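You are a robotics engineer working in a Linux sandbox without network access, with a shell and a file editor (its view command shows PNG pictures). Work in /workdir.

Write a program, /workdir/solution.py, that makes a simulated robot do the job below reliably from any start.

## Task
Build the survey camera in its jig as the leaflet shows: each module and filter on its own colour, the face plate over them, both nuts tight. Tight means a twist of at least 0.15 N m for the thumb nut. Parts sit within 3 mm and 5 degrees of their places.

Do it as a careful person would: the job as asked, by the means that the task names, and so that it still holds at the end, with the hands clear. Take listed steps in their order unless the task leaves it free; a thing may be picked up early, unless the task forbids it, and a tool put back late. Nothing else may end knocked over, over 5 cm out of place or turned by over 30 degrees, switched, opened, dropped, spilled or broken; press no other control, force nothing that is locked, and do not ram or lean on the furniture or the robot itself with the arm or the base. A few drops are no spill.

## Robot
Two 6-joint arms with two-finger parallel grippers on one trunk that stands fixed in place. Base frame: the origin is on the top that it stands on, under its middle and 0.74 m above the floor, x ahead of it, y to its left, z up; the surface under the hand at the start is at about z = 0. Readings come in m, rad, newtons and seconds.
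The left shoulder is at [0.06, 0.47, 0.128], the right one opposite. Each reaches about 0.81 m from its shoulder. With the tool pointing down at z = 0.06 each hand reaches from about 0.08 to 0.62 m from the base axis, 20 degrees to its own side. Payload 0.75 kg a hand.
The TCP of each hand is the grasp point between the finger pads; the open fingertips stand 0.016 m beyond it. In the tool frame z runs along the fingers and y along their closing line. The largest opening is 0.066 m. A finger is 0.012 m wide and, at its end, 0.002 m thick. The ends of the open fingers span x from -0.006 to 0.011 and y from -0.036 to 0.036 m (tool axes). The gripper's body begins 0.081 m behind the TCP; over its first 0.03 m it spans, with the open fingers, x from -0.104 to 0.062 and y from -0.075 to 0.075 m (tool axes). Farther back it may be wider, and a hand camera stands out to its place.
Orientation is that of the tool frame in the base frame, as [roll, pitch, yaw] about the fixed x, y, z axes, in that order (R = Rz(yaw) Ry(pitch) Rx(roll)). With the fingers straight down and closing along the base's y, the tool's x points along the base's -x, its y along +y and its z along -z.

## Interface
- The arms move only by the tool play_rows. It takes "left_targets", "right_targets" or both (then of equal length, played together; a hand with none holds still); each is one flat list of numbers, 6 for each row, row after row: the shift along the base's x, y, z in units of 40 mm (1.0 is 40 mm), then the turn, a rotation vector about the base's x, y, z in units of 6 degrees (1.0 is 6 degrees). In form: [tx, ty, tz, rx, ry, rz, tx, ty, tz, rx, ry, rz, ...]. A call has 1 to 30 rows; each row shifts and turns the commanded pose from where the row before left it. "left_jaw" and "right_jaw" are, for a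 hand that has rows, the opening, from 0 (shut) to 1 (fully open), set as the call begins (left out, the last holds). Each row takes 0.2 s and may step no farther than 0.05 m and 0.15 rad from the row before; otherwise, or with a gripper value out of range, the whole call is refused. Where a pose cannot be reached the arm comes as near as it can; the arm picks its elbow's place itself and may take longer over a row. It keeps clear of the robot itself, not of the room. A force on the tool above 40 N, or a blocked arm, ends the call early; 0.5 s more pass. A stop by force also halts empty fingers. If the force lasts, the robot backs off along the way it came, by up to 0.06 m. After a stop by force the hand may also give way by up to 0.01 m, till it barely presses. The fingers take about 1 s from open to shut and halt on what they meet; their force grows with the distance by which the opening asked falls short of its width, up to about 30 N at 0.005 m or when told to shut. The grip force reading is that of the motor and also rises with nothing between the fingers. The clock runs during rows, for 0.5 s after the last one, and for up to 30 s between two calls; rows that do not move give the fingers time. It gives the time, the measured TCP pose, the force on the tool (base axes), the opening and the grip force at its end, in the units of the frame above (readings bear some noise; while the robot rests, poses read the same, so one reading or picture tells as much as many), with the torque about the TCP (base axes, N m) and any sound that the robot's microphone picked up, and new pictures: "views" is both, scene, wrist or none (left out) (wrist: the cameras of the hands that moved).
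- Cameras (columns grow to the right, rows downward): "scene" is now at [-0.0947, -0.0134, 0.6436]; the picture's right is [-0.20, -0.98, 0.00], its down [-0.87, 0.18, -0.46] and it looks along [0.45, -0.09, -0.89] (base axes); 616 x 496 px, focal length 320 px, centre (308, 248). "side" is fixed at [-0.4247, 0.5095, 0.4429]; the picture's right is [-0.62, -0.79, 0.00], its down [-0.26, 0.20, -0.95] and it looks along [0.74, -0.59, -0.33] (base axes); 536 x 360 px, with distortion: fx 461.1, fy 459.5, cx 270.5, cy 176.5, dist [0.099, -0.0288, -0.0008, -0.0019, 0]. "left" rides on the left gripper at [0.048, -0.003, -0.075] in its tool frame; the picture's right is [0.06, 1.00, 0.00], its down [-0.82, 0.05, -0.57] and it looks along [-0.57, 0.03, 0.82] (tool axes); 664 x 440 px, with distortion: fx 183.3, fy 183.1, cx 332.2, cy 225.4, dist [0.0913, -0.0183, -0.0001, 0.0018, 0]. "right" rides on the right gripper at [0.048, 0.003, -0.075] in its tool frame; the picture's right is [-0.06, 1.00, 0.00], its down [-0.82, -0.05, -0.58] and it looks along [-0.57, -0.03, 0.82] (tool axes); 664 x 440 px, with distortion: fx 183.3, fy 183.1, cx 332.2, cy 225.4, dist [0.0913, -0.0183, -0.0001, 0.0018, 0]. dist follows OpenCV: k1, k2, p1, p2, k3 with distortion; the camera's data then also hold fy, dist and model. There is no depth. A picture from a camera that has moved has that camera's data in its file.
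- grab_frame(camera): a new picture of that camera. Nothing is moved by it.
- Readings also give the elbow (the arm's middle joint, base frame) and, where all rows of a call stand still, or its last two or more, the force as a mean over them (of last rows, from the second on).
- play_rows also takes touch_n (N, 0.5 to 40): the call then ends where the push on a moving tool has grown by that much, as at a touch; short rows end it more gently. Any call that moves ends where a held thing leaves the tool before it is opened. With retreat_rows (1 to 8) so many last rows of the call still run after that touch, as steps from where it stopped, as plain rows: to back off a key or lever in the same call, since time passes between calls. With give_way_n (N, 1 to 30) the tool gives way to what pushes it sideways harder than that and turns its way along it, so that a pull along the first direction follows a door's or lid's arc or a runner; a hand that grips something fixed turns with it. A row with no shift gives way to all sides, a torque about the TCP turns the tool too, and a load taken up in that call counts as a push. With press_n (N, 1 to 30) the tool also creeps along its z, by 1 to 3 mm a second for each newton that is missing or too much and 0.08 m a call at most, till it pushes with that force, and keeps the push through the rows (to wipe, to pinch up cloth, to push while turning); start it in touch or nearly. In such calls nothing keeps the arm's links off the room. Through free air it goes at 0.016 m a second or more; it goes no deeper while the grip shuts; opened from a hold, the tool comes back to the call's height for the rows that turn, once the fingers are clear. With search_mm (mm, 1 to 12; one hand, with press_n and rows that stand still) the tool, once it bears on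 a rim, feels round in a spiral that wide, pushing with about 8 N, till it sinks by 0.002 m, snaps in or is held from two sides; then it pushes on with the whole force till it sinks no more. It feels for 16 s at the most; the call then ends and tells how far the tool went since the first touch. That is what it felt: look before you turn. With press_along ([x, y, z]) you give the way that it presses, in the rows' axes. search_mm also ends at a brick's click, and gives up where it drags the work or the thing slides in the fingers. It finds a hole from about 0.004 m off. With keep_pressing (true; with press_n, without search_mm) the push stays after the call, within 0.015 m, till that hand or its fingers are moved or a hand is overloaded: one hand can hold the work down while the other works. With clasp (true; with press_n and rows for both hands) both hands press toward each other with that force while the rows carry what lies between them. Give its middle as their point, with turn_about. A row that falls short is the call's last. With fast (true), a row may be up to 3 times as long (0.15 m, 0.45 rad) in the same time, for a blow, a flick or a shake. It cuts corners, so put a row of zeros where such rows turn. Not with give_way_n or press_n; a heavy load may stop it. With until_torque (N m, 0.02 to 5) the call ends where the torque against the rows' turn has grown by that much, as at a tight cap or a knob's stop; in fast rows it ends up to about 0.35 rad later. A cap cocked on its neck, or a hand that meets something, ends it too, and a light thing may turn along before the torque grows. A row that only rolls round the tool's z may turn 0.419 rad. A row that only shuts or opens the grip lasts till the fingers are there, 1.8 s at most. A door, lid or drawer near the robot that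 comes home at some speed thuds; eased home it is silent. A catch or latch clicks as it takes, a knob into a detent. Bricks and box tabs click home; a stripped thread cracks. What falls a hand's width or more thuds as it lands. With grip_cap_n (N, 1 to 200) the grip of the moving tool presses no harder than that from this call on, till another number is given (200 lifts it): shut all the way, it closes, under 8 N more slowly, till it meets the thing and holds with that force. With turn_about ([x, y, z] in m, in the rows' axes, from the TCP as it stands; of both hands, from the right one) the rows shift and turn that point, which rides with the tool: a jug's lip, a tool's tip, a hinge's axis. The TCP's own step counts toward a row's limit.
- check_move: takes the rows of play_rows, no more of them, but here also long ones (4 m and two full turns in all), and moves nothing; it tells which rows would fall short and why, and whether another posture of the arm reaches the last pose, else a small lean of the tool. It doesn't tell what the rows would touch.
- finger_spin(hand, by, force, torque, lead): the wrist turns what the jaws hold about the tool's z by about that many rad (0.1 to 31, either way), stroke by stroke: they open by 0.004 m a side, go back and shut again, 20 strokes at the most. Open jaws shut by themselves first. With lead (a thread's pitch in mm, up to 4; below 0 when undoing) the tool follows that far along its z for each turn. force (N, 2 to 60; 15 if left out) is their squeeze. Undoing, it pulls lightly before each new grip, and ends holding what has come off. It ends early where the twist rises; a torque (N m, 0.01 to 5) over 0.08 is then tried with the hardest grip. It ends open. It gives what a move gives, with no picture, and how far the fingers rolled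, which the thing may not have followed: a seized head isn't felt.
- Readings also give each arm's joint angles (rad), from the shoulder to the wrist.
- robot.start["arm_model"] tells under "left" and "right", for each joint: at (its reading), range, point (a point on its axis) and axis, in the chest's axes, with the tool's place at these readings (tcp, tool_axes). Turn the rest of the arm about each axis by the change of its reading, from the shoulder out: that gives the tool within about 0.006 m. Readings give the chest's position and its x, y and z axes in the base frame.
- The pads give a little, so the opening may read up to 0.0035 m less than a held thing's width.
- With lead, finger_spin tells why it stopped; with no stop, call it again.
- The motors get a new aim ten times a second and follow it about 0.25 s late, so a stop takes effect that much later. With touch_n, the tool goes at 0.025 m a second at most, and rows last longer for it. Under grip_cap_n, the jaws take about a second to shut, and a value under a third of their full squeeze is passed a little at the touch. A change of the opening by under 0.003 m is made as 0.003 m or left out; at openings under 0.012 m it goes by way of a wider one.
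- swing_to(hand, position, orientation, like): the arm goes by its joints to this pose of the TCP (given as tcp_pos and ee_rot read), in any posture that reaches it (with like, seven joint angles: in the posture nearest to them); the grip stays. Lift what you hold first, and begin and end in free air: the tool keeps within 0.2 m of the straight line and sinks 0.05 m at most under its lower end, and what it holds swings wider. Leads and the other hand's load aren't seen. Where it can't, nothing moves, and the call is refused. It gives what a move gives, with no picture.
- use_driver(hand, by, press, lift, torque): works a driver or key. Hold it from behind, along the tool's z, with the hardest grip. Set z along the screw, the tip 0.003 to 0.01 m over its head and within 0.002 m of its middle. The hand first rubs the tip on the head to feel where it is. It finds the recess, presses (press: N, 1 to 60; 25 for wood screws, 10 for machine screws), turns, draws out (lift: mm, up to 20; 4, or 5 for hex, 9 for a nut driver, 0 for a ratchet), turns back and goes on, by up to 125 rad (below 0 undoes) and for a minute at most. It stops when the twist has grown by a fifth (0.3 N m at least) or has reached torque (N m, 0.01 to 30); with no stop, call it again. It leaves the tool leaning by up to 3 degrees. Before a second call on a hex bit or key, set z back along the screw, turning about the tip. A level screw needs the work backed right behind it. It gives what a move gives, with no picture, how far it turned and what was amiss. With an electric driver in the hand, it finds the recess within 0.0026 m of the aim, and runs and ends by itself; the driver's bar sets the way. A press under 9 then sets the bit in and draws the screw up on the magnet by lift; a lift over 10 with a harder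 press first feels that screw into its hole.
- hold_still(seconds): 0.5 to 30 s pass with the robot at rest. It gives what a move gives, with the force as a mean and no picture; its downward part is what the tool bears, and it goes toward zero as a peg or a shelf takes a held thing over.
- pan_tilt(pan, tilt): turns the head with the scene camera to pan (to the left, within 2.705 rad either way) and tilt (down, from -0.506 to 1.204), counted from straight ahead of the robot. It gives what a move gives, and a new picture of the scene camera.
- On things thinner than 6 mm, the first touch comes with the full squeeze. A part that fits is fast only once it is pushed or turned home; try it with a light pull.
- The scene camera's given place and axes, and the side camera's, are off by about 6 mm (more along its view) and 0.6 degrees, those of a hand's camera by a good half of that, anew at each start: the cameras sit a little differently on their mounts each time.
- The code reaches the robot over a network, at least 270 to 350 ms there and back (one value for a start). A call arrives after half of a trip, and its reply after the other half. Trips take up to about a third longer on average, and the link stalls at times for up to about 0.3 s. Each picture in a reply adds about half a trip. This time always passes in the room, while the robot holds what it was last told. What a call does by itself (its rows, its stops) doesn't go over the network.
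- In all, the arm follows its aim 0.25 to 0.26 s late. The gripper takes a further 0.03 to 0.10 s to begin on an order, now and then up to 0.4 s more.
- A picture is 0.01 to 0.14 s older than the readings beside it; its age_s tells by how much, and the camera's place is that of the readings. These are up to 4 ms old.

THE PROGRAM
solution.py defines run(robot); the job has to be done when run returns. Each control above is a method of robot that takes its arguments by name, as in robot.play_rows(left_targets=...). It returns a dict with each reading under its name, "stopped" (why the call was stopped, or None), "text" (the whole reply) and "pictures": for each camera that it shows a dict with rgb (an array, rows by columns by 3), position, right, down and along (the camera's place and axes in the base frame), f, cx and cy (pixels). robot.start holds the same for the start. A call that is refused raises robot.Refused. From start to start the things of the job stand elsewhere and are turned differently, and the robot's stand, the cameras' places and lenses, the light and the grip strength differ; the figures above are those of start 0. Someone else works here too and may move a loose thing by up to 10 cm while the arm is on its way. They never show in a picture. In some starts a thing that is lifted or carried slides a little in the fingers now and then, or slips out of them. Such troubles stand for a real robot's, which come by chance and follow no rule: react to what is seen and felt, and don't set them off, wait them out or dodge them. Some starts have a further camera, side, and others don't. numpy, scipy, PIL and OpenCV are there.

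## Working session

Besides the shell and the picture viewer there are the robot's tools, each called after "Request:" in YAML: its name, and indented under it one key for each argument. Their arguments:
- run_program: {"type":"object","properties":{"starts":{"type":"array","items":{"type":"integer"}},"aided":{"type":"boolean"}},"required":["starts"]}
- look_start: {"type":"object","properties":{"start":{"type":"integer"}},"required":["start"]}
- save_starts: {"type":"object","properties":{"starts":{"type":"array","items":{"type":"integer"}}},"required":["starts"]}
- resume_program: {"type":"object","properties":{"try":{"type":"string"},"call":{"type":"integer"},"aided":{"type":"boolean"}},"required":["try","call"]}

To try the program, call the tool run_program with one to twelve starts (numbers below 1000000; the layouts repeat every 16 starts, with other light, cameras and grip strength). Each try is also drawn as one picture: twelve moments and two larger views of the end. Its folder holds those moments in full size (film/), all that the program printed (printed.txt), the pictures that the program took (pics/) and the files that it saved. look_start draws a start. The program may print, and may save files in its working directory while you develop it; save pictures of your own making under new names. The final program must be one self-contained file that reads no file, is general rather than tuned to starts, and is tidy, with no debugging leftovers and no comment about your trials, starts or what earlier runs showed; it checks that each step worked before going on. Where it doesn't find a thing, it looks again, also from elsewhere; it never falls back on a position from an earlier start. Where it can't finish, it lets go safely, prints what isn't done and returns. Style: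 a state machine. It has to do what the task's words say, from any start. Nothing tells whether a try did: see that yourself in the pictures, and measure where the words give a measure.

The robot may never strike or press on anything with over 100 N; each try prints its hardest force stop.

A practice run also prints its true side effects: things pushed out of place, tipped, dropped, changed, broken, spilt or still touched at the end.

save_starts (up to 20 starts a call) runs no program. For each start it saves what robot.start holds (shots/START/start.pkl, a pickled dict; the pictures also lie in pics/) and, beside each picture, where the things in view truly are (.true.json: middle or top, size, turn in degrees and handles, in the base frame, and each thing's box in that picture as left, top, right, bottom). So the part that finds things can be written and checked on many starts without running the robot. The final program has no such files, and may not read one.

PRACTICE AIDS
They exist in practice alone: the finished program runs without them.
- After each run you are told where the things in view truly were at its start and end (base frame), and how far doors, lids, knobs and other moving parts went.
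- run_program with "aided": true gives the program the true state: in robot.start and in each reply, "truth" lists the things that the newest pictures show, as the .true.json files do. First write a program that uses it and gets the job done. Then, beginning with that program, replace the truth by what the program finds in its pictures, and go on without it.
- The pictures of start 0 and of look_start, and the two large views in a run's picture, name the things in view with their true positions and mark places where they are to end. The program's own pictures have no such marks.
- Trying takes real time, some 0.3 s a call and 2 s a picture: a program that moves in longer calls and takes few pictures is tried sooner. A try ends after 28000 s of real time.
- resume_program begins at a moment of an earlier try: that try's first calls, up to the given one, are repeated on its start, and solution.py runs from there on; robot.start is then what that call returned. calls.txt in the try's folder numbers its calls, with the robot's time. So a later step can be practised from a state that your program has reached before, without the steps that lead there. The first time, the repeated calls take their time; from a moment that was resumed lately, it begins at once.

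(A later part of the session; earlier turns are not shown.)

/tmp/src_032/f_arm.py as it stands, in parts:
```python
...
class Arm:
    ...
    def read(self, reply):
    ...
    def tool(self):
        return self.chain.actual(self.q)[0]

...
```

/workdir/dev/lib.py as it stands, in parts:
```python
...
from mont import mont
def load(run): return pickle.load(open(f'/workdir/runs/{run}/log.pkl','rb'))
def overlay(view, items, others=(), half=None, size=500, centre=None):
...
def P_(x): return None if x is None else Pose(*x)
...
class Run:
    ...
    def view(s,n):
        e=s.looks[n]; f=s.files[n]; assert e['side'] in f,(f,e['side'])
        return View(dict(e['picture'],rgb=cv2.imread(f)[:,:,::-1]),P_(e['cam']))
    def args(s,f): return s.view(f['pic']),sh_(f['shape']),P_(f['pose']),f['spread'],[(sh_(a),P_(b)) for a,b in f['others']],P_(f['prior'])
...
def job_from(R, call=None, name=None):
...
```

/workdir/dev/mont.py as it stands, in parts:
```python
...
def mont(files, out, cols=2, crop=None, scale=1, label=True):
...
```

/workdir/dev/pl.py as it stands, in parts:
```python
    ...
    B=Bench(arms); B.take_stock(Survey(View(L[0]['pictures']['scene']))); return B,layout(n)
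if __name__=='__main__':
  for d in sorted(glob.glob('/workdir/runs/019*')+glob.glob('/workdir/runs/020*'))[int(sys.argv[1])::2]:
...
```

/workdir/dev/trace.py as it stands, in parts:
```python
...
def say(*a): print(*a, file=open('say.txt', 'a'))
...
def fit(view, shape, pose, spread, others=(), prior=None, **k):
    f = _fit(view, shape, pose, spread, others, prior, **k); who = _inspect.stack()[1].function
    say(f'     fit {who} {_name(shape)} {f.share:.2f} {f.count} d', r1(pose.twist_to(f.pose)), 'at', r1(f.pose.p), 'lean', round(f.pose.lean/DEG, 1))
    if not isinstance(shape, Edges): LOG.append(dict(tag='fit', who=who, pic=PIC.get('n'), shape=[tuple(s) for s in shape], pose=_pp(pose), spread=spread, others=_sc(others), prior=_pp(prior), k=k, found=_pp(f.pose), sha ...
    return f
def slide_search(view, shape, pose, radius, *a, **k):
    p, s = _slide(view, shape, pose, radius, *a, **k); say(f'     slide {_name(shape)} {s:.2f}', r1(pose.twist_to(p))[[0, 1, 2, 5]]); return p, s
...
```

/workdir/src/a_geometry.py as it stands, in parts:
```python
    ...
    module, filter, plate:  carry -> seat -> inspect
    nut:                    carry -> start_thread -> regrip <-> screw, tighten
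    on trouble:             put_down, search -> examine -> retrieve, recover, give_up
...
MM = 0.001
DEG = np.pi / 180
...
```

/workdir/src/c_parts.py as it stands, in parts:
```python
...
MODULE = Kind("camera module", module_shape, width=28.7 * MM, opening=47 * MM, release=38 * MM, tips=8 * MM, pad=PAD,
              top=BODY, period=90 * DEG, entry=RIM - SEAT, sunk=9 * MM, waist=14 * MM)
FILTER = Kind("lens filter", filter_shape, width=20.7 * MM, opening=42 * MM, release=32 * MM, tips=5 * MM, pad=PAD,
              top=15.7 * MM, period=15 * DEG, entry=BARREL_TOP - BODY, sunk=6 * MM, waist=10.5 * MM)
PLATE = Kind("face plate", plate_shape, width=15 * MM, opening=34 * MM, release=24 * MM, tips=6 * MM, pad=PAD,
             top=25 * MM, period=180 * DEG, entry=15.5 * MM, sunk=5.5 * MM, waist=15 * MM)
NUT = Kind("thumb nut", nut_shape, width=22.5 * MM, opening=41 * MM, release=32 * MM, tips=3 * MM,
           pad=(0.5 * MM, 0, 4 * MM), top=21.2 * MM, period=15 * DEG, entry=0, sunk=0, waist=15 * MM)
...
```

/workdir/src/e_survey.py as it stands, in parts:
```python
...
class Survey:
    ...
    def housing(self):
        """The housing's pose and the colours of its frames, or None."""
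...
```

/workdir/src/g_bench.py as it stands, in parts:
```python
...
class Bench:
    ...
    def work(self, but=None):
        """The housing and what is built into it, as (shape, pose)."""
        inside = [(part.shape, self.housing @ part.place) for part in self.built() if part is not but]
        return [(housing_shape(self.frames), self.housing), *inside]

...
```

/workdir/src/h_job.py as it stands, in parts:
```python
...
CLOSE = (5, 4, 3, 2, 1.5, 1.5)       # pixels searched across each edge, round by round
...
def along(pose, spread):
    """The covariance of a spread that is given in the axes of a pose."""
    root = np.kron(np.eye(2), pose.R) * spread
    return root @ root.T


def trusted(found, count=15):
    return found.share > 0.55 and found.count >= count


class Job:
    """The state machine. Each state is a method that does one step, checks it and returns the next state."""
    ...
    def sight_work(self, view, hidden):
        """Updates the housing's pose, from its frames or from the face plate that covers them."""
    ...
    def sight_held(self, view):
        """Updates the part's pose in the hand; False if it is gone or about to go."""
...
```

```bash
cd /workdir/runs && sed -n '335,372p;455,580p' 038_start108/say.txt | cut -c1-200
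```

```text
     offset [ 0.6 -0.6 -0.1] lean 0.4 held [ 3.5 -0.1 22.3]
   grip t=528.8 w=24.0 g=0.1 tz=-0.01 q5=-0.400 lag5=2  
INSPECT black face plate right c234 t=531.1 cpu=44 
   look#74 c235 t=532.2 w=24.0 tool [298.3  27.8 107.2] truth [([288, 21, 59], -90.0, 0)]
     fit sight_work housing:whi 0.00 0 d [0. 0. 0. 0. 0. 0.] at [297.6  21.8  -0.1] lean 0.0
     fit inspect plate:bla 0.85 191 d [ 1.2  0.9  0.1  6.  -3.   0.9] at [298.8  22.8  45.6] lean 0.4
CHOOSE black face plate right c235 t=532.2 cpu=44 
APPROACH gold thumb nut right c235 t=532.2 cpu=44 
   look#75 c238 t=544.3 w=40.6 tool [424.8 372.2 105.6] truth [([348, 446, 11], 167.0, 0), ([408, 368, 11], 86.0, 0)]
     slide nut:gol 0.96 [ 0. -6.  0.  0.]
     fit sight_loose nut:gol 1.00 46 d [ 0.4  0.9  0.3  4.  -0.7 -0. ] at [424.  368.    0.3] lean 0.2
     slide nut:gol 0.95 [ 2. -6.  0.  0.]
     fit sight_loose nut:gol 1.00 38 d [  0.8   0.6   0.2 -11.8  -1.6  -0.1] at [366.2 447.    0.2] lean 0.7
GRASP gold thumb nut left c238 t=544.3 cpu=46 
   look#76 c241 t=552.2 w=40.6 tool [426.1 368.3  60.2] truth [([348, 446, 11], 167.0, 0), ([408, 368, 11], 86.0, 0)]
     slide nut:gol 0.99 [0. 0. 0. 0.]
     fit sight_loose nut:gol 0.98 40 d [-0.5 -0.2  0.2 -3.7  8.3 -0.3] at [423.5 367.8   0.5] lean 0.5
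   grip t=558.2 w=22.6 g=32.8 tz=0.05 q5=0.922 lag5=-1  
CARRY gold thumb nut left c245 t=560.9 cpu=49 
   look#77 c246 t=562.0 w=22.6 tool [423.1 368.1 107.8] truth [([348, 446, 11], 167.0, 0), ([407, 368, 100], 86.0, 0)]
     fit sight_held nut:gol 0.90 36 d [-0.1 -0.3  0.3 -1.2  2.5  0. ] at [423.1 368.   89.7] lean 0.4
PUT_DOWN gold thumb nut left c246 t=562.0 cpu=49 
   look#78 c250 t=578.4 w=22.6 tool [179.5  -0.3  39.4] truth [([348, 446, 11], 167.0, 0), ([171, -5, 31], 26.0, 0)]
     fit sight_held nut:gol 1.00 40 d [-0.1  0.2  0.2 -1.6 -1.9  0. ] at [179.4  -0.3  21.6] lean 0.3
   grip t=584.3 w=40.6 g=0.0 tz=0.03 q5=0.927 lag5=-7  
APPROACH gold thumb nut left c254 t=587.0 cpu=53 
   look#79 c257 t=598.7 w=41.0 tool [177.8   2.3 103.6] truth [([348, 446, 11], 167.0, 0), ([171, -5, 11], 26.0, 0)]
     slide nut:gol 0.95 [ 2. -2.  0.  0.]
     fit sight_loose nut:gol 1.00 48 d [-1.   0.1  0.3 -0.   7.  -0.3] at [181.   -1.9   0.3] lean 0.4
GRASP gold thumb nut right c257 t=598.7 cpu=54 
   look#80 c260 t=604.4 w=41.0 tool [180.8  -1.2  60.5] truth [([348, 446, 11], 167.0, 0), ([171, -5, 11], 26.0, 0)]
     slide nut:gol 0.97 [0. 0. 0. 0.]
     fit sight_loose nut:gol 0.88 36 d [-0.3  0.1  0.2 -9.  -4.1  1.4] at [180.7  -1.8   0.4] lean 0.6
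   grip t=612.1 w=22.6 g=33.0 tz=0.05 q5=-0.212 lag5=-1  
CARRY gold thumb nut right c265 t=614.9 cpu=54 
   look#81 c266 t=615.9 w=22.6 tool [182.3  -0.2 108. ] truth [([348, 446, 11], 167.0, 0), ([173, -4, 100], 26.0, 0)]
     fit sight_held nut:gol 0.88 35 d [ 0.2 -0.   0.3  0.9  0.7  0. ] at [182.5  -1.2  89.8] lean 0.2
START_THREAD gold thumb nut right c267 t=622.5 cpu=54 
TIGHTEN gold thumb nut right c326 t=767.5 cpu=59 
   roll t=768.6 w=22.2 g=33.1 tz=0.1 q5=-0.538 lag5=35  
   roll t=769.6 w=22.2 g=33.7 tz=0.28 q5=-0.523 lag5=44  
   roll t=770.7 w=22.2 g=33.0 tz=0.27 q5=-0.500 lag5=47  
   roll t=771.8 w=22.2 g=33.0 tz=0.29 q5=-0.472 lag5=44  
   roll t=772.8 w=22.2 g=32.8 tz=0.34 q5=-0.450 lag5=47  
REGRIP gold thumb nut right c331 t=772.8 cpu=59 
   grip t=774.3 w=41.3 g=0.1 tz=0.03 q5=-0.432 lag5=29  
   roll t=776.6 w=41.3 g=0.1 tz=-0.02 q5=-2.859 lag5=9  
   look#92 c334 t=777.7 w=41.3 tool [298.1 -45.7  71.3] truth [([348, 446, 11], 167.0, 0), ([288, -47, 60], 136.0, 0)]
     fit sight_work plate:bla 0.86 177 d [ 0.8  1.1  0.   2.7 -0.4 -5.1] at [299.6  23.5  45.5] lean 0.3
     fit sight_nut nut:gol 0.97 39 d [ 0.3 -0.3  0.5  1.  -0.4 -0. ] at [298.3 -44.8  49.3] lean 0.2
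CHOOSE gold thumb nut right c335 t=780.4 cpu=60 
APPROACH gold thumb nut right c335 t=780.4 cpu=60 
   look#93 c339 t=794.0 w=40.6 tool [365.2 446.5 108.6] truth [([348, 446, 11], 167.0, 0), ([288, -47, 60], 136.0, 0)]
     slide nut:gol 0.97 [0. 0. 0. 0.]
     fit sight_loose nut:gol 1.00 45 d [-0.8  0.1  0.1 -0.7  2.4  0.2] at [365.4 447.1   0.2] lean 0.1
GRASP gold thumb nut left c339 t=794.0 cpu=60 
   look#94 c342 t=799.8 w=40.6 tool [367.2 447.1  61.8] truth [([348, 446, 11], 167.0, 0), ([288, -47, 60], 136.0, 0)]
     slide nut:gol 0.99 [0. 0. 0. 0.]
     fit sight_loose nut:gol 0.95 39 d [-0.4 -0.1  0.2 -3.3  6.   0.1] at [365.  447.    0.5] lean 0.4
   grip t=809.4 w=22.2 g=32.7 tz=0.01 q5=0.200 lag5=-2  
CARRY gold thumb nut left c348 t=812.2 cpu=61 
   look#95 c349 t=813.2 w=22.2 tool [365.2 448.  107.9] truth [([348, 447, 101], 167.0, 0), ([288, -47, 60], 136.0, 0)]
     fit sight_held nut:gol 1.00 40 d [ 0.2  0.   1.1  0.1 -0.4 -0. ] at [365.1 448.1  91.4] lean 0.1
START_THREAD gold thumb nut left c350 t=817.8 cpu=61 
   roll t=819.1 w=22.2 g=33.2 tz=-0.01 q5=2.840 lag5=10  
   look#96 c353 t=822.1 w=22.2 tool [302.4  89.2  86. ] truth [([291, 88, 80], -95.0, 0), ([288, -47, 60], 136.0, 0)]
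     fit sight_held nut:gol 0.72 29 d [-0.1  0.3 -0.5 -1.5 -0.4 -0. ] at [302.4  89.4  68.9] lean 0.1
     slide nut:gol 0.96 [ 0. -0. -1.  0.]
     fit sight_held nut:gol 0.80 32 d [  0.4  -0.5  -0.1 -27.1 -31.7   0.8] at [302.9  88.6  69.4] lean 2.4
     fit sight_held nut:gol 0.82 33 d [  0.3  -1.2   1.5 -40.3 -14.5   0.3] at [302.8  87.9  70. ] lean 2.5
     fit sight_work plate:bla 0.91 170 d [-0.9 -0.5 -0.4 -1.5 -4.5  1.8] at [298.7  23.1  45.2] lean 0.1
   look#97 c357 t=829.6 w=22.2 tool [299.9  92.2  74.9] truth [([289, 91, 68], -95.0, 2), ([288, -47, 60], 136.0, 0)]
     fit sight_held nut:gol 0.95 39 d [-0.1  0.4 -0.3  1.1 -0.3  0. ] at [300.   92.   58.6] lean 0.4
     fit sight_work plate:bla 0.91 137 d [-0.1  0.1 -0.  -1.   1.6  2.6] at [298.6  23.2  45.1] lean 0.1
     offset [ 0.8 -0.3  4. ] lean 0.2 held [ 1.  -0.2 16.3]
   look#98 c359 t=833.8 w=22.2 tool [299.9  91.8  72.6] truth [([289, 91, 66], -95.0, 3), ([288, -47, 60], 136.0, 0)]
     fit sight_held nut:gol 0.80 32 d [ 0.  -0.3  0.4 -0.3  0.3 -0. ] at [300.   91.3  56.6] lean 0.4
     fit sight_work plate:bla 0.91 134 d [-0.  -0.1  0.  -1.6 -0.4  0.3] at [298.6  23.1  45.2] lean 0.0
     offset [ 0.2 -0.1  2.1] lean 0.4 held [ 1.2 -0.1 15.9]
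START_THREAD gold thumb nut left c360 t=836.4 cpu=62 
   roll t=837.4 w=22.2 g=33.1 tz=0.0 q5=2.854 lag5=-4  
   look#99 c363 t=840.4 w=22.2 tool [299.7  92.2  84.3] truth [([288, 91, 78], -95.0, 0), ([288, -47, 60], 136.0, 0)]
     fit sight_held nut:gol 0.80 32 d [ 0.2 -0.3  0.1  1.4  0.7 -0. ] at [300.2  90.8  68.5] lean 2.2
     fit sight_work plate:bla 0.91 152 d [ 0.  -0.1  0.1  1.3 -0.7 -1.5] at [298.6  23.   45.2] lean 0.1
   look#100 c367 t=847.8 w=22.2 tool [300.   92.7  73.8] truth [([289, 91, 67], -95.0, 0), ([288, -47, 60], 136.0, 0)]
     fit sight_held nut:gol 0.85 34 d [-0.1  0.1  0.1 -1.  -0.7  0. ] at [300.5  91.3  58. ] lean 2.3
     fit sight_work plate:bla 0.88 136 d [-0.2  0.1 -0.2  0.7  1.1 -0.6] at [298.4  23.1  45.1] lean 0.1
     offset [-0.  -0.7  3.4] lean 0.2 held [ 1.4 -0.3 15.8]
   look#101 c369 t=852.0 w=22.2 tool [300.   92.5  72.4] truth [([289, 91, 66], -95.0, 0), ([288, -48, 60], 136.0, 0)]
     fit sight_held nut:gol 0.88 35 d [-0.1  0.1 -0.   0.7  0.1  0. ] at [300.4  91.3  56.6] lean 2.0
     fit sight_work plate:bla 0.92 137 d [ 0.2 -0.2  0.1 -1.1  0.   0.7] at [298.6  23.   45.1] lean 0.1
     offset [ 0.2 -0.5  2. ] lean 0.2 held [ 1.3 -0.2 15.8]
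START_THREAD gold thumb nut left c370 t=854.5 cpu=64 
   roll t=855.6 w=22.2 g=33.2 tz=0.02 q5=2.852 lag5=-2  
   look#102 c373 t=858.6 w=22.2 tool [299.1  93.   85.6] truth [([288, 92, 79], -95.0, 0), ([288, -48, 60], 136.0, 0)]
     fit sight_held nut:gol 0.78 31 d [-0.1  0.1 -0.1 -1.1 -0.2 -0. ] at [299.5  91.8  69.7] lean 2.1
     fit sight_work plate:bla 0.91 153 d [ 0.   0.1 -0.3  1.6 -0.8  0. ] at [298.6  23.1  44.8] lean 0.1
   look#103 c377 t=865.9 w=22.2 tool [299.9  92.1  73.3] truth [([289, 91, 67], -94.0, 0), ([288, -48, 60], 136.0, 0)]
     fit sight_held nut:gol 0.80 32 d [-0.   0.  -0.1  0.2 -0.3  0. ] at [300.2  91.1  57.2] lean 2.1
     fit sight_work plate:bla 0.87 132 d [-0.1 -0.1  0.2 -0.9 -0.1 -1.5] at [298.4  22.9  45. ] lean 0.1
     offset [ 0.  -0.4  2.8] lean 0.1 held [ 1.1 -0.1 16. ]
   look#104 c379 t=870.1 w=22.2 tool [300.3  92.5  72.5] truth [([289, 91, 66], -94.0, 0), ([288, -48, 60], 136.0, 0)]
     fit sight_held nut:gol 0.88 36 d [ 0.1  0.1  0.1  1.5  1.  -0. ] at [300.7  91.5  56.5] lean 1.8
     fit sight_work plate:bla 0.88 133 d [ 0.3  0.2 -0.   0.9  0.7  0.6] at [298.7  23.1  44.9] lean 0.1
     offset [ 0.3 -0.6  2. ] lean 0.3 held [ 1.1 -0.2 16. ]
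START_THREAD gold thumb nut left c380 t=872.6 cpu=65 
   roll t=873.6 w=22.2 g=32.7 tz=0.01 q5=2.852 lag5=-2  
   look#105 c383 t=876.6 w=22.2 tool [299.9  93.3  85.2] truth [([289, 92, 79], -94.0, 0), ([288, -48, 60], 136.0, 0)]
     fit sight_held nut:gol 0.82 33 d [-0.   0.  -0.3 -0.3  0.4 -0. ] at [300.3  92.3  68.8] lean 2.0
     fit sight_work plate:bla 0.89 150 d [-0.2 -0.1 -0.1 -1.2 -1.  -0.5] at [298.6  23.1  44.8] lean 0.1
   look#106 c385 t=880.1 w=22.2 tool [300.1  92.6  75. ] truth [([289, 91, 69], -94.0, 0), ([288, -48, 60], 136.0, 0)]
     fit sight_held nut:gol 0.70 28 d [-0.1 -0.   0.3 -0.9 -1.2  0.1] at [300.3  91.5  58.9] lean 2.2
     slide nut:gol 0.96 [-0.  0. -1.  0.]
     fit sight_held nut:gol 0.79 31 d [-0.   0.6 -0.2 21.3 -9.   0.2] at [300.4  92.2  58.5] lean 1.6
     fit sight_held nut:gol 0.79 31 d [-0.   0.6  0.8 21.3 -9.   0.2] at [300.4  92.2  58.5] lean 1.6
     fit sight_work plate:bla 0.89 137 d [-0.  -0.1  0.3  0.3  1.4  0.4] at [298.5  23.   45.1] lean 0.1
     offset [ 1.  -0.6  3.9] lean 1.4 held [ 0.4 -0.3 16.5]
   look#107 c389 t=887.7 w=22.2 tool [299.5  92.8  74.9] truth [([288, 91, 68], -94.0, 1), ([288, -48, 60], 136.0, 0)]
     fit sight_held nut:gol 0.80 33 d [ 0.1 -0.1  0.1  1.3 -0.1  0. ] at [299.8  91.9  58.6] lean 2.2
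     fit sight_work plate:bla 0.95 146 d [ 0.3 -0.1  0.  -1.2 -0.9  2.7] at [298.8  22.9  45.2] lean 0.0
     offset [0.9 0.1 4. ] lean 0.1 held [ 0.6 -0.4 16.4]
   look#108 c391 t=891.9 w=22.2 tool [299.2  92.6  72.3] truth [([288, 91, 66], -94.0, 1), ([288, -48, 60], 136.0, 0)]
     fit sight_held nut:gol 0.88 35 d [-0.1  0.3 -0.4 -0.9  0.4 -0. ] at [299.3  92.1  55.6] lean 1.9
     fit sight_work plate:bla 0.93 139 d [-0.4  0.1 -0.   0.8 -0.  -1.5] at [298.5  23.   45.1] lean 0.1
     offset [1.1 0.3 1. ] lean 0.4 held [ 0.3 -0.3 16.8]
START_THREAD gold thumb nut left c392 t=894.4 cpu=67 
   roll t=895.5 w=22.2 g=33.3 tz=-0.01 q5=2.850 lag5=-0  
   look#109 c395 t=898.5 w=22.2 tool [300.1  92.5  85.7] truth [([289, 91, 79], -94.0, 0), ([288, -48, 60], 136.0, 0)]
     fit sight_held nut:gol 0.78 31 d [ 0.1 -0.2  0.2  0.3 -0.8  0. ] at [300.6  92.2  69.1] lean 1.6
     fit sight_work plate:bla 0.92 158 d [ 0.1  0.  -0.   1.3 -0.7 -1.6] at [298.6  23.   45.1] lean 0.1
   look#110 c397 t=902.1 w=22.2 tool [299.9  91.8  74.5] truth [([289, 90, 68], -94.0, 0), ([288, -48, 60], 136.0, 0)]
     fit sight_held nut:gol 0.80 33 d [ 0.   0.1 -0.1  0.3  0.7 -0. ] at [300.2  91.5  57.8] lean 1.3
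     fit sight_work plate:bla 0.88 136 d [ 0.   0.1 -0.3 -0.6  1.4  1.6] at [298.6  23.1  44.8] lean 0.1
     offset [ 0.3 -0.4  3.5] lean 0.2 held [ 0.4 -0.4 16.6]
   look#111 c399 t=906.3 w=22.1 tool [299.6  90.8  71.4] truth [([288, 89, 65], -95.0, 0), ([288, -47, 60], 136.0, 0)]
     fit sight_held nut:gol 0.80 32 d [ 0.1 -0.5 -0.5 -0.8  0.5 -0. ] at [300.   90.1  54.3] lean 1.1
     fit sight_work plate:bla 0.93 141 d [-0.1  0.1  0.5  1.2  0.2  1.6] at [298.5  23.3  45.4] lean 0.2
     offset [-1.2 -0.  -0.6] lean 0.4 held [ 0.8 -0.4 17.1]
   roll t=911.4 w=22.1 g=33.2 tz=0.02 q5=1.267 lag5=-8  
REGRIP gold thumb nut left c400 t=911.4 cpu=69 
   grip t=912.9 w=41.1 g=0.1 tz=0.0 q5=1.266 lag5=-8  
   roll t=914.6 w=41.1 g=0.0 tz=-0.01 q5=2.847 lag5=3  
   look#112 c403 t=915.7 w=41.1 tool [300.   91.1  70.6] truth [([288, 89, 65], 174.0, 0), ([288, -47, 60], 136.0, 0)]
     fit sight_work plate:bla 0.91 138 d [ 0.3 -0.1 -0.3 -0.6 -1.4  0.9] at [298.8  23.2  45. ] lean 0.1
     fit sight_nut nut:gol 0.92 36 d [ 0.4 -1.5  1.3 -0.7  1.3 -0. ] at [300.4  89.6  54.7] lean 1.5
   grip t=923.7 w=22.2 g=33.0 tz=0.0 q5=2.852 lag5=-4  
SCREW gold thumb nut left c408 t=926.1 cpu=69 
   roll t=931.5 w=22.2 g=33.1 tz=0.02 q5=-2.832 lag5=-18  
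REGRIP gold thumb nut left c409 t=931.5 cpu=69 
   grip t=933.0 w=41.3 g=0.1 tz=0.02 q5=-2.843 lag5=-7  
   roll t=937.0 w=41.3 g=0.1 tz=-0.01 q5=2.840 lag5=10  
   look#113 c412 t=938.0 w=41.3 tool [300.2  88.5  76.4] truth [([287, 88, 64], -152.0, 0), ([288, -48, 60], 136.0, 0)]
     fit sight_work plate:bla 0.91 164 d [-1.2 -0.1  0.2  0.2  0.6  0.7] at [297.7  23.1  45.2] lean 0.1
     fit sight_nut nut:gol 0.95 37 d [ 0.4 -1.7  1.  -1.9  0.3 -0. ] at [299.2  89.4  53.9] lean 1.5
   grip t=942.3 w=22.3 g=33.1 tz=-0.02 q5=2.847 lag5=-5  
SCREW gold thumb nut left c414 t=942.3 cpu=70 
   roll t=948.5 w=22.3 g=32.9 tz=-0.01 q5=-2.843 lag5=-7  
REGRIP gold thumb nut left c415 t=948.5 cpu=70 
   grip t=950.0 w=41.3 g=0.0 tz=0.01 q5=-2.845 lag5=-5  
   roll t=953.9 w=41.3 g=0.0 tz=0.01 q5=2.847 lag5=3  
   look#114 c418 t=955.0 w=41.3 tool [299.1  89.7  74.9] truth [([287, 88, 63], -118.0, 0), ([287, -48, 60], 136.0, 0)]
     fit sight_work plate:bla 0.92 155 d [-0.3 -0.1  0.1 -0.9  0.1 -2.6] at [297.4  23.   45.3] lean 0.1
     fit sight_nut nut:gol 0.90 35 d [ 0.5 -2.   1.5 -1.5  0.7 -0. ] at [299.2  89.   53.7] lean 1.5
   grip t=957.3 w=22.6 g=33.0 tz=0.01 q5=2.855 lag5=-5  
```

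```bash
cd /workdir/dev && cat > n4.py <<'EOF'
from lib import *
# pressed looks: measured offset; and the bias seen later by sight_nut
for d in sorted(glob.glob('/workdir/runs/03[2678]*')):
    if not os.path.exists(d+'/say.txt'): continue
    T=open(d+'/say.txt').read().split('\n'); out=[]
    import re
    for i,l in enumerate(T):
        if l.startswith('START_THREAD'):
            k=i+1
            while not (T[k][:1].isupper()): k+=1
            offs=[x for x in T[i:k] if 'offset' in x]; looks=[x for x in T[i:k] if 'look#' in x]
            if not offs: continue
            num=lambda s:[float(x) for x in re.findall(r'-?\d+\.?\d*',s)]
            o=num(offs[-1]); 
            s=f"{T[k][0]} off {o[0]:.1f},{o[1]:.1f},{o[2]:.1f} held {o[4]:.1f},{o[6]:.1f}"
            if T[k].startswith('REGRIP'):
                N=[num(x.split(' d ')[1])[:3] for x in T[k:k+110] if 'fit sight_nut' in x][1:7]
                s+=' nut '+str(np.round(np.mean(N,0),1))
            out.append(s)
    print(d.split('/')[-1],' | '.join(out))
EOF
python n4.py
```

```text
032_start67 R off 0.8,-0.3,-1.3 held 0.2,18.1 nut [ 0.3 -0.6  0.3] | R off 0.5,0.4,-1.3 held -1.0,20.2 nut [-0.4 -1.   0.8]
032_start68 R off 0.3,-0.2,-1.4 held 0.1,18.6 nut [ 0.2 -0.2 -0. ] | R off 0.0,-0.5,-1.6 held 0.3,20.2 nut [ 0.4 -0.6  0.4]
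032_start69 S off -1.8,1.1,-3.4 held -1.4,22.0 | R off -1.1,1.0,-3.0 held -1.1,21.6 nut [0.2 0.5 0.2] | R off -0.5,-0.3,-0.3 held 1.4,19.1 nut [ 1.  -1.1  2.1]
032_start70 R off 0.1,0.2,-1.4 held -0.7,21.3 nut [-0.2  0.2 -0.2] | R off -0.1,0.3,-0.3 held -0.9,17.0 nut [-0.  -0.5  0.5]
032_start79 R off -0.3,0.2,-2.5 held 0.7,18.8 nut [1.2 0.7 0.5] | R off 0.2,-0.2,-1.2 held 2.1,20.4 nut [ 0.2 -0.1  0.2]
032_start80 R off -0.3,-0.1,-1.5 held -1.0,19.8 nut [ 0.5 -0.3 -0.2] | R off 0.1,1.0,-0.0 held 1.0,18.1 nut [-0.3 -1.9  1.7]
032_start81 R off 0.3,0.3,-1.9 held 0.1,19.5 nut [ 0.7 -1.   1. ] | R off 0.7,-1.2,0.2 held 1.3,16.9 nut [ 0.3 -1.   0.8]
032_start82 R off 0.4,0.8,-1.3 held -1.5,18.6 nut [-0.4 -0.5  0. ] | R off 0.9,0.2,-2.0 held 0.0,19.9 nut [-0.4 -0.9  0.5]
036_start91 
036_start92 R off -0.7,0.3,-0.8 held 1.5,19.4 nut [1.4 0.4 0.1] | R off -0.5,0.0,-0.1 held 0.7,19.4 nut [ 0.7 -0.8  1.1]
036_start93 
036_start94 
037_start95 R off 0.5,0.5,-2.2 held -0.2,18.8 nut [ 0.7 -0.1  0.2] | R off 0.1,0.7,-0.4 held -0.8,17.8 nut [ 0.1 -1.3  1.3]
037_start96 R off -0.5,0.3,-1.1 held 0.4,19.1 nut [-0.  -0.4  0. ] | R off 0.7,-0.5,-0.3 held -0.3,18.4 nut [-0.1 -1.6  1.6]
037_start97 R off -0.1,-0.3,-1.0 held 0.8,18.5 nut [ 0.8 -1.   1.1] | R off 0.3,-0.9,-0.0 held 1.1,18.3 nut [ 0.3 -1.2  1.1]
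037_start98 R off 0.8,-0.1,-2.2 held -0.7,20.8 nut [1.2 0.  0.8] | R off 0.4,0.4,-0.3 held 1.2,17.5 nut [ 0.3 -0.7  0.5]
038_start100 R off -0.4,0.3,-0.9 held 0.2,20.0 nut [ 0.7  0.2 -0. ] | R off 0.3,0.0,-0.8 held 1.1,18.4 nut [ 0.1 -1.   1.3]
038_start101 R off -0.8,-0.1,-1.1 held 0.5,17.7 nut [ 0.6 -0.3  0.4] | R off -0.3,0.8,-0.4 held 0.6,18.9 nut [ 0.3 -1.3  1.1]
038_start102 R off 0.0,-0.3,-0.5 held 0.2,20.0 nut [0.4 0.2 0.3] | R off 0.1,0.0,-0.6 held 0.6,18.3 nut [ 0.2 -1.2  1.5]
038_start103 R off 0.0,0.4,-1.2 held 1.1,19.7 nut [ 0.4 -0.3 -0.1] | R off -0.4,-0.1,-0.5 held 1.2,19.8 nut [ 0.6 -0.6  0.8]
038_start104 R off -0.3,0.3,-1.3 held -0.7,18.3 nut [ 0.2 -0.4 -0.1] | R off -0.4,0.1,-1.0 held -0.6,19.0 nut [ 0.7 -1.1  1.2]
038_start105 R off -0.6,0.1,-1.4 held 0.7,19.1 nut [ 0.8 -0.1  0.1] | R off -0.2,0.8,-0.3 held -0.0,18.7 nut [-0.2 -1.5  1.5]
038_start106 R off -0.4,0.3,-0.2 held 0.9,17.8 nut [ 0.3 -1.2  1.1] | R off 0.5,0.2,-0.8 held 0.1,16.9 nut [-0.2 -1.3  1.5]
038_start107 R off -0.4,0.1,-1.8 held -0.1,21.2 nut [0.  0.1 0.3] | R off 0.6,-0.1,-0.7 held 1.3,19.9 nut [ 0.2 -1.5  1.4]
038_start108 R off -0.8,0.4,-1.5 held 0.3,18.6 nut [ 0.2 -0.2  0.5] | S off 0.2,-0.1,2.1 held 1.2,15.9 | S off 0.2,-0.5,2.0 held 1.3,15.8 | S off 0.3,-0.6,2.0 held 1.1,16.0 | S off 1.1,0.3,1.0 held 0.3,16.8 | R off -1.2,-0.0,-0.6 held 0.8,17.1 nut [ 0.4 -1.8  1.3]
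038_start109 R off -0.8,0.5,-1.9 held -0.6,20.4 nut [ 0.5 -0.2  0.1] | R off 0.3,0.3,-0.8 held 0.1,18.6 nut [-0.3 -0.8  0.6]
038_start110 R off 0.4,0.6,-1.1 held 1.2,18.4 nut [-0.3 -0.6 -0.1] | R off -0.7,0.7,-0.3 held 0.3,18.2 nut [-0.2 -1.3  1.2]
038_start99 R off -0.1,0.1,-1.2 held 1.5,25.2 nut [0.7 0.3 0.2] | R off -0.2,0.4,-0.0 held 1.2,18.9 nut [-0.1 -1.1  1.5]
```

```bash
cd /workdir/dev && cat > n5.py <<'EOF'
from lib import *
ims=[]
for name in ('038_start108','038_start105','032_start80','038_start107'):
    R=Run(name); F=[f for f in R.fits if f['who']=='sight_nut']
    for side in ('right','left'):
        f=[f for f in F if R.looks[f['pic']]['side']==side][3]
        v,shape,pose,spread,others,prior=R.args(f)
        ims.append(overlay(v,[(shape,P_(f['found']))],others,size=400))
mont(ims,'/workdir/view/a.png',4)
EOF
python n5.py
```

```text
(no output)
```

View /workdir/view/a.png

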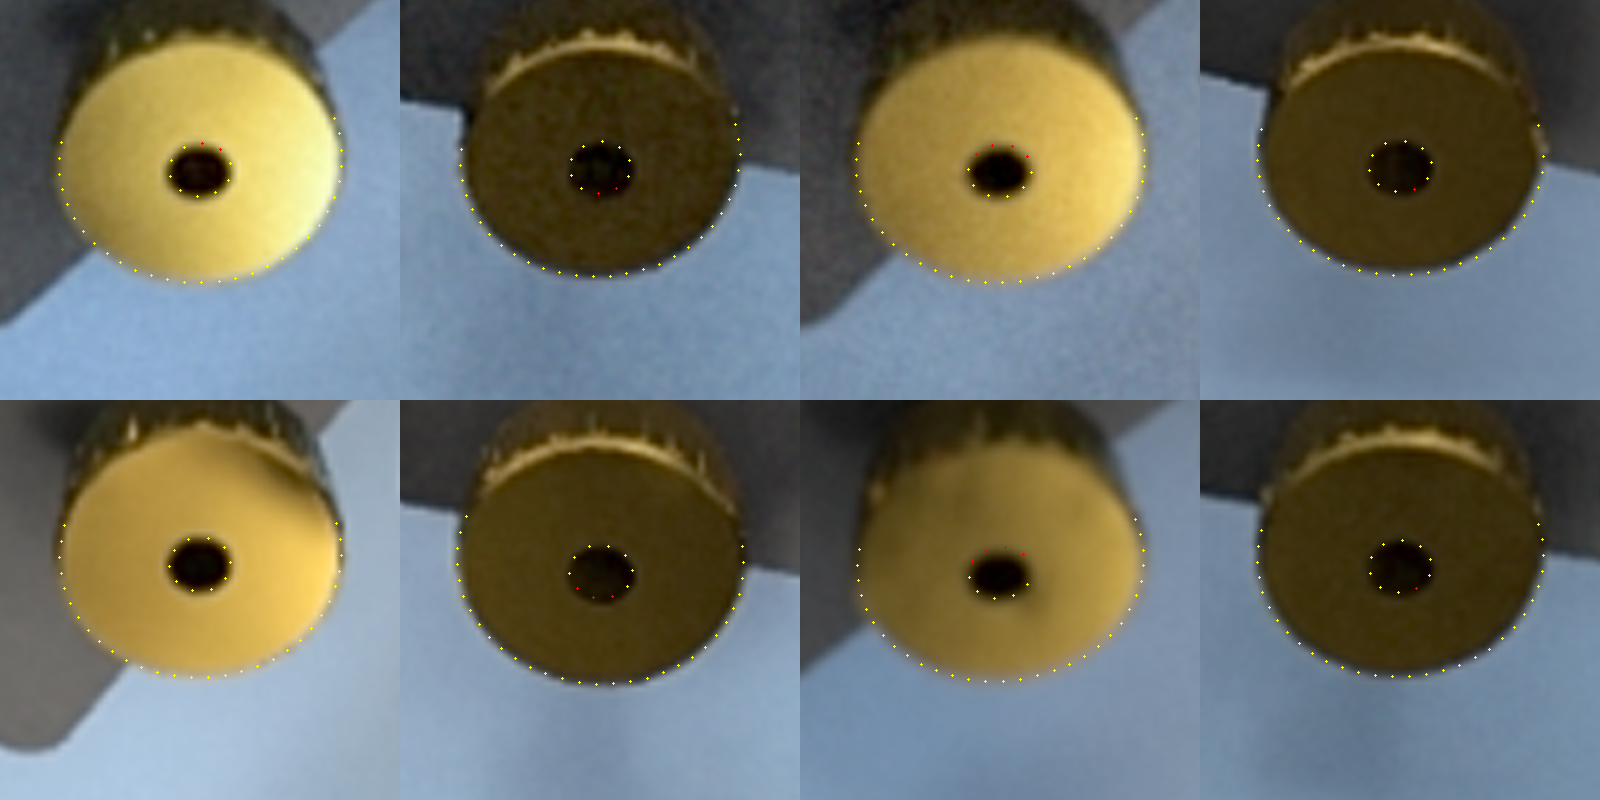

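```bash
cd /workdir/dev && cat n3.py; cat > n6.py <<'EOF'
from lib import *
import copy
def collect():
    C=[]
    for d in sorted(glob.glob('/workdir/runs/03[12678]*')):
        if not os.path.exists(d+'/log.pkl'): continue
        R=Run(os.path.basename(d)); S=[(i,e) for i,e in enumerate(R.L) if e['tag']=='state']
        for k,(i,e) in enumerate(S[:-1]):
            if e['name']=='carry' and S[k+1][1]['name']=='start_thread':
                m=k+1
                while m<len(S) and S[m][1]['name']=='start_thread': m+=1
                if m==len(S) or S[m][1]['name']!='regrip': continue
                looks=[x for x in R.L[i:S[m][0]] if x['tag']=='look']
                n=m
                while n<len(S) and S[n][1]['name'] in('regrip','screw','tighten'): n+=1
                later=[x for x in R.L[S[m][0]:S[min(n,len(S)-1)][0]] if x['tag']=='look']
                near=lambda x:min((t for t in x['truth'] if t['name']=='thumb nut'),key=lambda t:np.linalg.norm(np.array(t['centre'])-x['tool'][0]))['centre']
                try: stud=np.mean([near(x)[:2] for x in later[1:]],0); truth=[np.array(near(x))-[*stud,.066] for x in looks]
                except ValueError: continue
                j=job_from(R,call=e['call']); 
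                j.held=j.taken=P_(e['snap']['held']); j.goal=P_(S[k+1][1]['snap']['goal']); j.part=j.bench.parts[e['snap']['part']]; j.robot=None; j.mishaps=None
                for a in j.arms: a.robot=None; a.reply=None
                C.append(dict(name=os.path.basename(d),job=j,looks=[(x['q'],x['width'],R.view(x['n'])) for x in looks],truth=truth,side=looks[0]['side']))
    return C
def replay(c):
    j=copy.deepcopy(c['job'],{id(NUT):NUT,id(PLATE):PLATE,id(MODULE):MODULE,id(FILTER):FILTER}); out=[]
    for k,((q,w,v),t) in enumerate(zip(c['looks'],c['truth'])):
        j.arm.q,j.arm.width=q,w; ok=j.sight_held(v)
        if k:
            j.sight_work(v,[(j.part.shape,j.arm.tool@j.held)])
            e=(j.arm.tool@j.held).p-(j.bench.housing@j.goal).p-t
            if t[2]>.0005: out.append([*(e@j.arm.tool.R[:,:2]),e[2],ok])
    return np.array(out)
def report(C,label,verbose=False):
    E=np.array([replay(c).mean(0) for c in C])*[1000,1000,1000,1]; L=np.array([c['side']=='left' for c in C])
    print(label)
    for nm,m in (('  right',~L),('  left ',L)): print(nm,m.sum(),'mean',E[m].mean(0).round(2),'sd',E[m,:3].std(0).round(2),'max lateral',np.sort(np.hypot(*E[m,:2].T))[-3:].round(1),'z range',E[m,2].min().round(1),E[m,2].max().round(1),flush=True)
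    return E
if __name__=='__main__':
    C=collect(); report(C,'as is')
EOF
time python n6.py
```

```text
"""held nut: estimated depth in the hand against truth"""
import sys,glob,pickle,numpy as np
for pat in sys.argv[1:]:
  for d in sorted(glob.glob(f'/workdir/runs/{pat}*')):
    try: L=pickle.load(open(d+'/log.pkl','rb'))
    except Exception: continue
    cur=None;out=[]
    for e in L:
        if e['tag']=='state' and e['name']=='carry': cur=None
        if e['tag']=='look' and e['held'] is not None and e['truth'] and 'nut' in e['part']:
            T=[t for t in e['truth'] if t['name']=='thumb nut']
            if not T: continue
            t=min(T,key=lambda t:np.linalg.norm(np.array(t['centre'])-e['tool'][0]))
            if cur is None: cur=[e['side'][0]]; out.append(cur)
            cur.append(f"{e['held'][0][2]*1000:.1f}({(e['tool'][0][2]-t['centre'][2])*1000+10.5:.0f})")
    print(d.split('/')[-1],' | '.join(' '.join(c) for c in out))Traceback (most recent call last):
  File "/workdir/dev/n6.py", line 40, in <module>
    C=collect(); report(C,'as is')
  File "/workdir/dev/n6.py", line 20, in collect
    j=job_from(R,call=e['call']);
  File "/workdir/dev/lib.py", line 47, in job_from
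    j=Job(Rb); b=j.bench
  File "/workdir/src/h_job.py", line 50, in __init__
    self.mishaps = (Halted, robot.Refused, ValueError)
                            ^^^^^^^^^^^^^
AttributeError: type object 'Rb' has no attribute 'Refused'

real	0m0.700s
user	0m0.561s
sys	0m0.083s
```

```bash
cd /workdir/dev && sed -i 's/class Rb: start=dict(R.L\[0\]\[.start.\],pictures=dict(left=pic,right=pic))/class Rb: Refused=KeyError; start=dict(R.L[0]["start"],pictures=dict(left=pic,right=pic))/' lib.py t9.py && time python n6.py
```

```text
as is
  right 27 mean [-0.61 -0.06 -0.15  1.  ] sd [0.91 0.45 0.6 ] max lateral [1.9 1.9 2.5] z range -1.0 1.1
  left  37 mean [0.19 0.83 0.54 1.  ] sd [0.69 0.43 0.57] max lateral [1.8 1.9 2.3] z range -0.7 1.7
real	1m48.987s
user	1m45.107s
sys	0m1.164s
```

```bash
cd /workdir/dev && cat > n7.py <<'EOF'
import n6, lib
from n6 import *
C=collect()
G=lib.__dict__
def variant(firm,loose,swell):
    def sight_held(self, view):
        kind, tool = self.part.kind, self.arm.tool
        shape, before, others = self.part.shape, tool @ self.held, self.bench.work() + [self.arm.fingers]
        prior = tool @ self.taken
        G['SWELLS']=np.array([swell,.4])
        found = kept = fit(view, shape, before, along(tool, np.array(firm)), others, prior, reaches=(3, 2, 1.5, 1.5))
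        if kept.share < 0.75 or np.linalg.norm(kept.pose.p - before.p) > 2 * MM:
            start = slide_search(view, shape, before, 13 * MM, others, stride=MM, axes=tool.R.T[::2])[0]
            slid = [fit(view, shape, pose, along(tool, np.array(loose)), others, prior, reaches=CLOSE) for pose in (before, start)]
            found = max([kept, *slid], key=lambda found: (found.share + 0.05 * (found is kept)) * found.count ** 0.5)
        G['SWELLS']=np.array([.3,.4])
        if not trusted(found): return False
        self.held = tool.inv @ found.pose
        if found is not kept: self.taken = self.held
        return True
    Job.sight_held=sight_held
r=[.0024,.004,.003]
V=[([MM,.6*MM,1.2*MM]+r,[MM,MM,5*MM]+r,.3),([MM,.6*MM,1.2*MM]+r,[MM,MM,5*MM]+r,1.),([.6*MM,.6*MM,.6*MM]+r,[MM,MM,5*MM]+r,.3),([.6*MM,.6*MM,1.2*MM]+r,[.6*MM,MM,5*MM]+r,.6),([1.5*MM,.6*MM,2*MM]+r,[2*MM,MM,5*MM]+r,.15),([.6*MM,.6*MM,.6*MM]+r,[.6*MM,MM,5*MM]+r,1.)]
for v in V[int(sys.argv[1])::2]:
    variant(*v); report(C,str((np.array(v[0][:3])*1000,np.array(v[1][:3])*1000,v[2])))
EOF
(python n7.py 0 > /tmp/o1.txt 2>&1 & python n7.py 1 > /tmp/o2.txt 2>&1; wait); cat /tmp/o1.txt /tmp/o2.txt
```

```text
(array([1. , 0.6, 1.2]), array([1., 1., 5.]), 0.3)
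  right 27 mean [-0.69 -0.09 -0.17  1.  ] sd [0.9  0.44 0.62] max lateral [1.9 2.2 2.5] z range -1.0 1.1
  left  37 mean [0.11 0.83 0.49 1.  ] sd [0.68 0.44 0.63] max lateral [1.8 1.9 2. ] z range -1.6 1.5
(array([0.6, 0.6, 0.6]), array([1., 1., 5.]), 0.3)
  right 27 mean [-0.48 -0.08  0.15  1.  ] sd [0.96 0.44 0.61] max lateral [1.7 2.1 2.3] z range -0.9 1.3
  left  37 mean [0.08 0.83 0.44 1.  ] sd [0.7  0.44 0.62] max lateral [1.7 1.9 2. ] z range -1.4 1.7
(array([1.5, 0.6, 2. ]), array([2., 1., 5.]), 0.15)
  right 27 mean [-0.92 -0.11 -0.53  1.  ] sd [0.83 0.45 0.52] max lateral [1.9 2.5 2.6] z range -1.8 0.3
  left  37 mean [-0.32  0.86 -0.22  1.  ] sd [0.68 0.44 0.68] max lateral [2.  2.2 2.3] z range -2.2 0.8
(array([1. , 0.6, 1.2]), array([1., 1., 5.]), 1.0)
  right 27 mean [-0.53 -0.08  0.12  1.  ] sd [1.04 0.44 1.04] max lateral [2.  2.  2.6] z range -1.7 2.1
  left  37 mean [0.67 0.8  1.49 0.97] sd [0.87 0.44 1.13] max lateral [2.2 2.3 2.3] z range -2.0 4.1
(array([0.6, 0.6, 1.2]), array([0.6, 1. , 5. ]), 0.6)
  right 27 mean [-0.43 -0.08  0.25  1.  ] sd [0.98 0.44 0.81] max lateral [1.8 1.9 2.3] z range -1.2 1.8
  left  37 mean [0.41 0.81 1.04 0.99] sd [0.77 0.44 0.88] max lateral [1.9 1.9 2. ] z range -1.3 3.6
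(array([0.6, 0.6, 0.6]), array([0.6, 1. , 5. ]), 1.0)
  right 27 mean [-0.36 -0.07  0.36  1.  ] sd [0.97 0.44 0.71] max lateral [1.8 1.8 2.3] z range -0.8 1.6
  left  37 mean [0.24 0.82 0.76 0.99] sd [0.76 0.44 0.87] max lateral [1.8 2.  2.1] z range -1.4 3.8
```

```bash
cd /workdir/dev && cat > n8.py <<'EOF'
from n6 import *
C=collect(); rows=[]
for c in C:
    e=replay(c).mean(0)*1000; j=c['job']; j.arm.q=c['looks'][-1][0]; T=j.arm.tool
    b=T.R[:2,:2]@e[:2]
    rows.append((c['side'],int(np.sign(j.goal.p[1])*np.sign(j.bench.housing.R[1,1])),round(T.yaw/DEG),c['name'],e[:3].round(1),b.round(1),(j.bench.home.p*1000).round()[:2],round(T.R[2,0]/DEG,1),round(T.R[2,1]/DEG,1)))
for r in sorted(rows,key=lambda r:r[:3]): print(*r)
EOF
python n8.py
```

```text
left -1 -84 031_start74 [ 0.   1.2 -0.3] [-1.2 -0.1] [295.  69.] -0.2 0.1
left -1 -84 038_start106 [ 0.4  0.4 -0.2] [-0.3 -0.4] [288.  71.] -0.5 0.3
left -1 -80 038_start110 [0.9 0.5 0.1] [-0.4 -1. ] [284.  71.] -0.1 0.2
left -1 -78 037_start97 [-0.8  0.7  0.4] [-0.8  0.7] [295. 120.] -1.1 0.3
left -1 -76 032_start81 [-0.7  0.7 -0. ] [-0.8  0.5] [286. 116.] -0.8 -0.1
left 1 -87 031_start66 [0.9 0.5 0.2] [-0.5 -0.9] [277. -76.] -0.8 0.1
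left 1 -85 037_start98 [0.4 0.8 0.9] [-0.8 -0.5] [283. -62.] -0.5 0.1
left 1 -85 038_start99 [0.5 1.7 1.5] [-1.6 -0.7] [289. -78.] -0.1 -0.0
left 1 -84 031_start64 [-0.6  1.5 -0.7] [-1.6  0.4] [289. -78.] -0.5 0.2
left 1 -84 032_start67 [0.9 1.  0.4] [-0.9 -1. ] [294. -69.] -0.8 -0.0
left 1 -84 032_start82 [ 0.5  1.1 -0.1] [-1.1 -0.6] [286. -82.] -0.5 -0.1
left 1 -84 037_start96 [0.2 1.4 1. ] [-1.4 -0.4] [302. -81.] -0.1 -0.3
left 1 -83 032_start80 [0.7 0.5 1. ] [-0.4 -0.8] [291. -85.] -0.3 0.1
left 1 -82 038_start107 [-0.4  0.5  0.9] [-0.6  0.3] [231.  16.] -0.4 -0.1
left 1 -81 036_start92 [-0.1  0.6  0.9] [-0.6  0.1] [293.  26.] -0.4 -0.0
left 1 -81 038_start108 [1.9 1.3 1.7] [-1.  -2.1] [298.  22.] -0.3 0.3
left 1 -80 031_start76 [ 1.6 -0.2  1.2] [ 0.5 -1.5] [286.  26.] -1.9 -0.5
left 1 -80 032_start70 [-0.6  1.4  1.1] [-1.5  0.4] [286.  17.] -0.8 -0.1
left 1 -79 038_start102 [0.  0.8 1. ] [-0.8 -0.2] [286.  28.] -0.9 0.1
left 1 -77 032_start68 [-0.7  1.2  0.3] [-1.4  0.4] [294.  17.] -0.9 -0.1
left 1 -77 038_start100 [-0.9  1.7  0.1] [-1.8  0.5] [290.   9.] -0.8 0.1
left 1 -77 038_start103 [0.9 1.2 0.6] [-1.  -1.2] [254.  29.] -0.2 -0.0
left 1 -77 038_start105 [0.5 0.8 1.3] [-0.7 -0.7] [294.  17.] -0.5 0.2
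left 1 -76 031_start72 [ 0.1  0.5 -0.1] [-0.5 -0.2] [287.  16.] -0.9 0.2
left 1 -75 031_start74 [0.2 0.5 0.5] [-0.4 -0.3] [295.  69.] -0.6 0.2
left 1 -75 032_start69 [-0.2  1.   0.4] [-1.1 -0. ] [282.  30.] -0.4 -0.1
left 1 -75 038_start104 [-0.6  0.7  0.4] [-0.8  0.4] [290.  18.] -0.7 -0.2
left 1 -74 031_start63 [0.3 0.9 0.9] [-0.7 -0.5] [294.   9.] -0.8 -0.1
left 1 -74 037_start95 [0.4 0.3 0.6] [-0.2 -0.5] [280.  15.] -0.3 -0.1
left 1 -74 038_start101 [0.3 0.9 1.1] [-0.7 -0.5] [286.  12.] -0.7 -0.2
left 1 -74 038_start106 [-0.1  0.7 -0.2] [-0.7 -0.1] [288.  71.] -0.4 0.2
left 1 -73 032_start79 [-1.2  0.7 -0.4] [-1.   0.9] [295.  19.] -0.9 -0.0
left 1 -71 031_start77 [-0.1  0.2  0.9] [-0.2  0. ] [292.  28.] -0.2 -0.1
left 1 -71 038_start109 [-0.   1.1 -0.1] [-1.  -0.4] [290.  25.] -0.6 0.0
left 1 -70 038_start110 [0.6 1.2 0.6] [-1. -1.] [284.  71.] -0.3 0.4
left 1 -69 037_start97 [0.8 0.3 0.9] [ 0.  -0.8] [295. 120.] -0.4 0.6
left 1 -67 032_start81 [1.  0.4 1.2] [ 0.  -1.1] [286. 116.] -0.6 0.5
right -1 32 032_start67 [-1.4  0.1 -0.5] [-1.1 -0.8] [294. -69.] -0.8 0.3
right -1 33 038_start99 [0.5 0.  0.2] [0.5 0.3] [289. -78.] -1.0 0.2
right -1 37 031_start64 [-0.8 -0.5 -0.5] [-1.  -0.1] [289. -78.] -4.0 -0.1
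right -1 37 031_start66 [-0.4  0.3  0.5] [-0.2 -0.5] [277. -76.] -1.0 0.3
right -1 37 037_start96 [-1.2  0.4  0.1] [-0.7 -1.1] [302. -81.] -1.7 0.5
right -1 39 032_start80 [1.3 0.5 0. ] [1.3 0.4] [291. -85.] -0.9 -0.5
right -1 39 032_start82 [-1.2 -0.1  0.1] [-1.  -0.6] [286. -82.] -1.0 0.1
right -1 39 037_start98 [-0.8  0.2  0.3] [-0.5 -0.7] [283. -62.] -0.8 0.1
right -1 42 031_start72 [-1.1  0.4  0.9] [-0.6 -1. ] [287.  16.] -0.9 0.3
right -1 42 032_start68 [0.2 0.1 0.6] [0.2 0.1] [294.  17.] -0.8 -0.1
right -1 42 038_start104 [0.1 0.  0.4] [0.1 0.1] [290.  18.] -0.6 0.5
right -1 43 031_start77 [-1.3 -0.9 -0.6] [-1.6 -0.2] [292.  28.] -1.3 0.3
right -1 43 038_start100 [-1.  -0.7  1.1] [-1.3 -0.2] [290.   9.] -0.6 0.2
right -1 43 038_start105 [-0.2  0.2 -0.4] [-0.1 -0.3] [294.  17.] -0.9 0.2
right -1 43 038_start109 [-0.5 -0.7 -0.5] [-0.9  0.2] [290.  25.] -0.7 0.1
right -1 45 032_start69 [-0.1  0.7 -0.7] [ 0.4 -0.6] [282.  30.] -1.0 0.5
right -1 45 038_start101 [-0.4  0.4  0.8] [-0.  -0.6] [286.  12.] -1.2 0.1
right -1 45 038_start108 [-1.6  0.  -1. ] [-1.1 -1.2] [298.  22.] -1.2 0.1
right -1 46 031_start63 [-1.9 -0.1 -0.7] [-1.4 -1.3] [294.   9.] -1.2 -0.0
right -1 46 031_start76 [-2.5 -0.5 -0.8] [-2.  -1.5] [286.  26.] -1.4 0.1
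right -1 46 032_start79 [-0.4 -0.7 -1. ] [-0.7  0.2] [295.  19.] -0.8 0.4
right -1 46 036_start92 [1.5 0.5 0.2] [1.5 0.7] [293.  26.] -0.7 -0.1
right -1 46 037_start95 [-1.8 -0.5 -0.2] [-1.6 -0.9] [280.  15.] -0.9 -0.1
right -1 48 032_start70 [-0.  -0.8 -0.1] [-0.6  0.5] [286.  17.] -1.0 0.0
right -1 48 038_start102 [ 0.4 -0.  -0.1] [0.3 0.3] [286.  28.] -1.6 0.1
right -1 49 038_start103 [-0.7 -0.3 -0.9] [-0.7 -0.4] [254.  29.] -1.1 0.1
right -1 51 038_start107 [-1.1  0.2 -1. ] [-0.5 -1. ] [231.  16.] -0.8 -0.2
```

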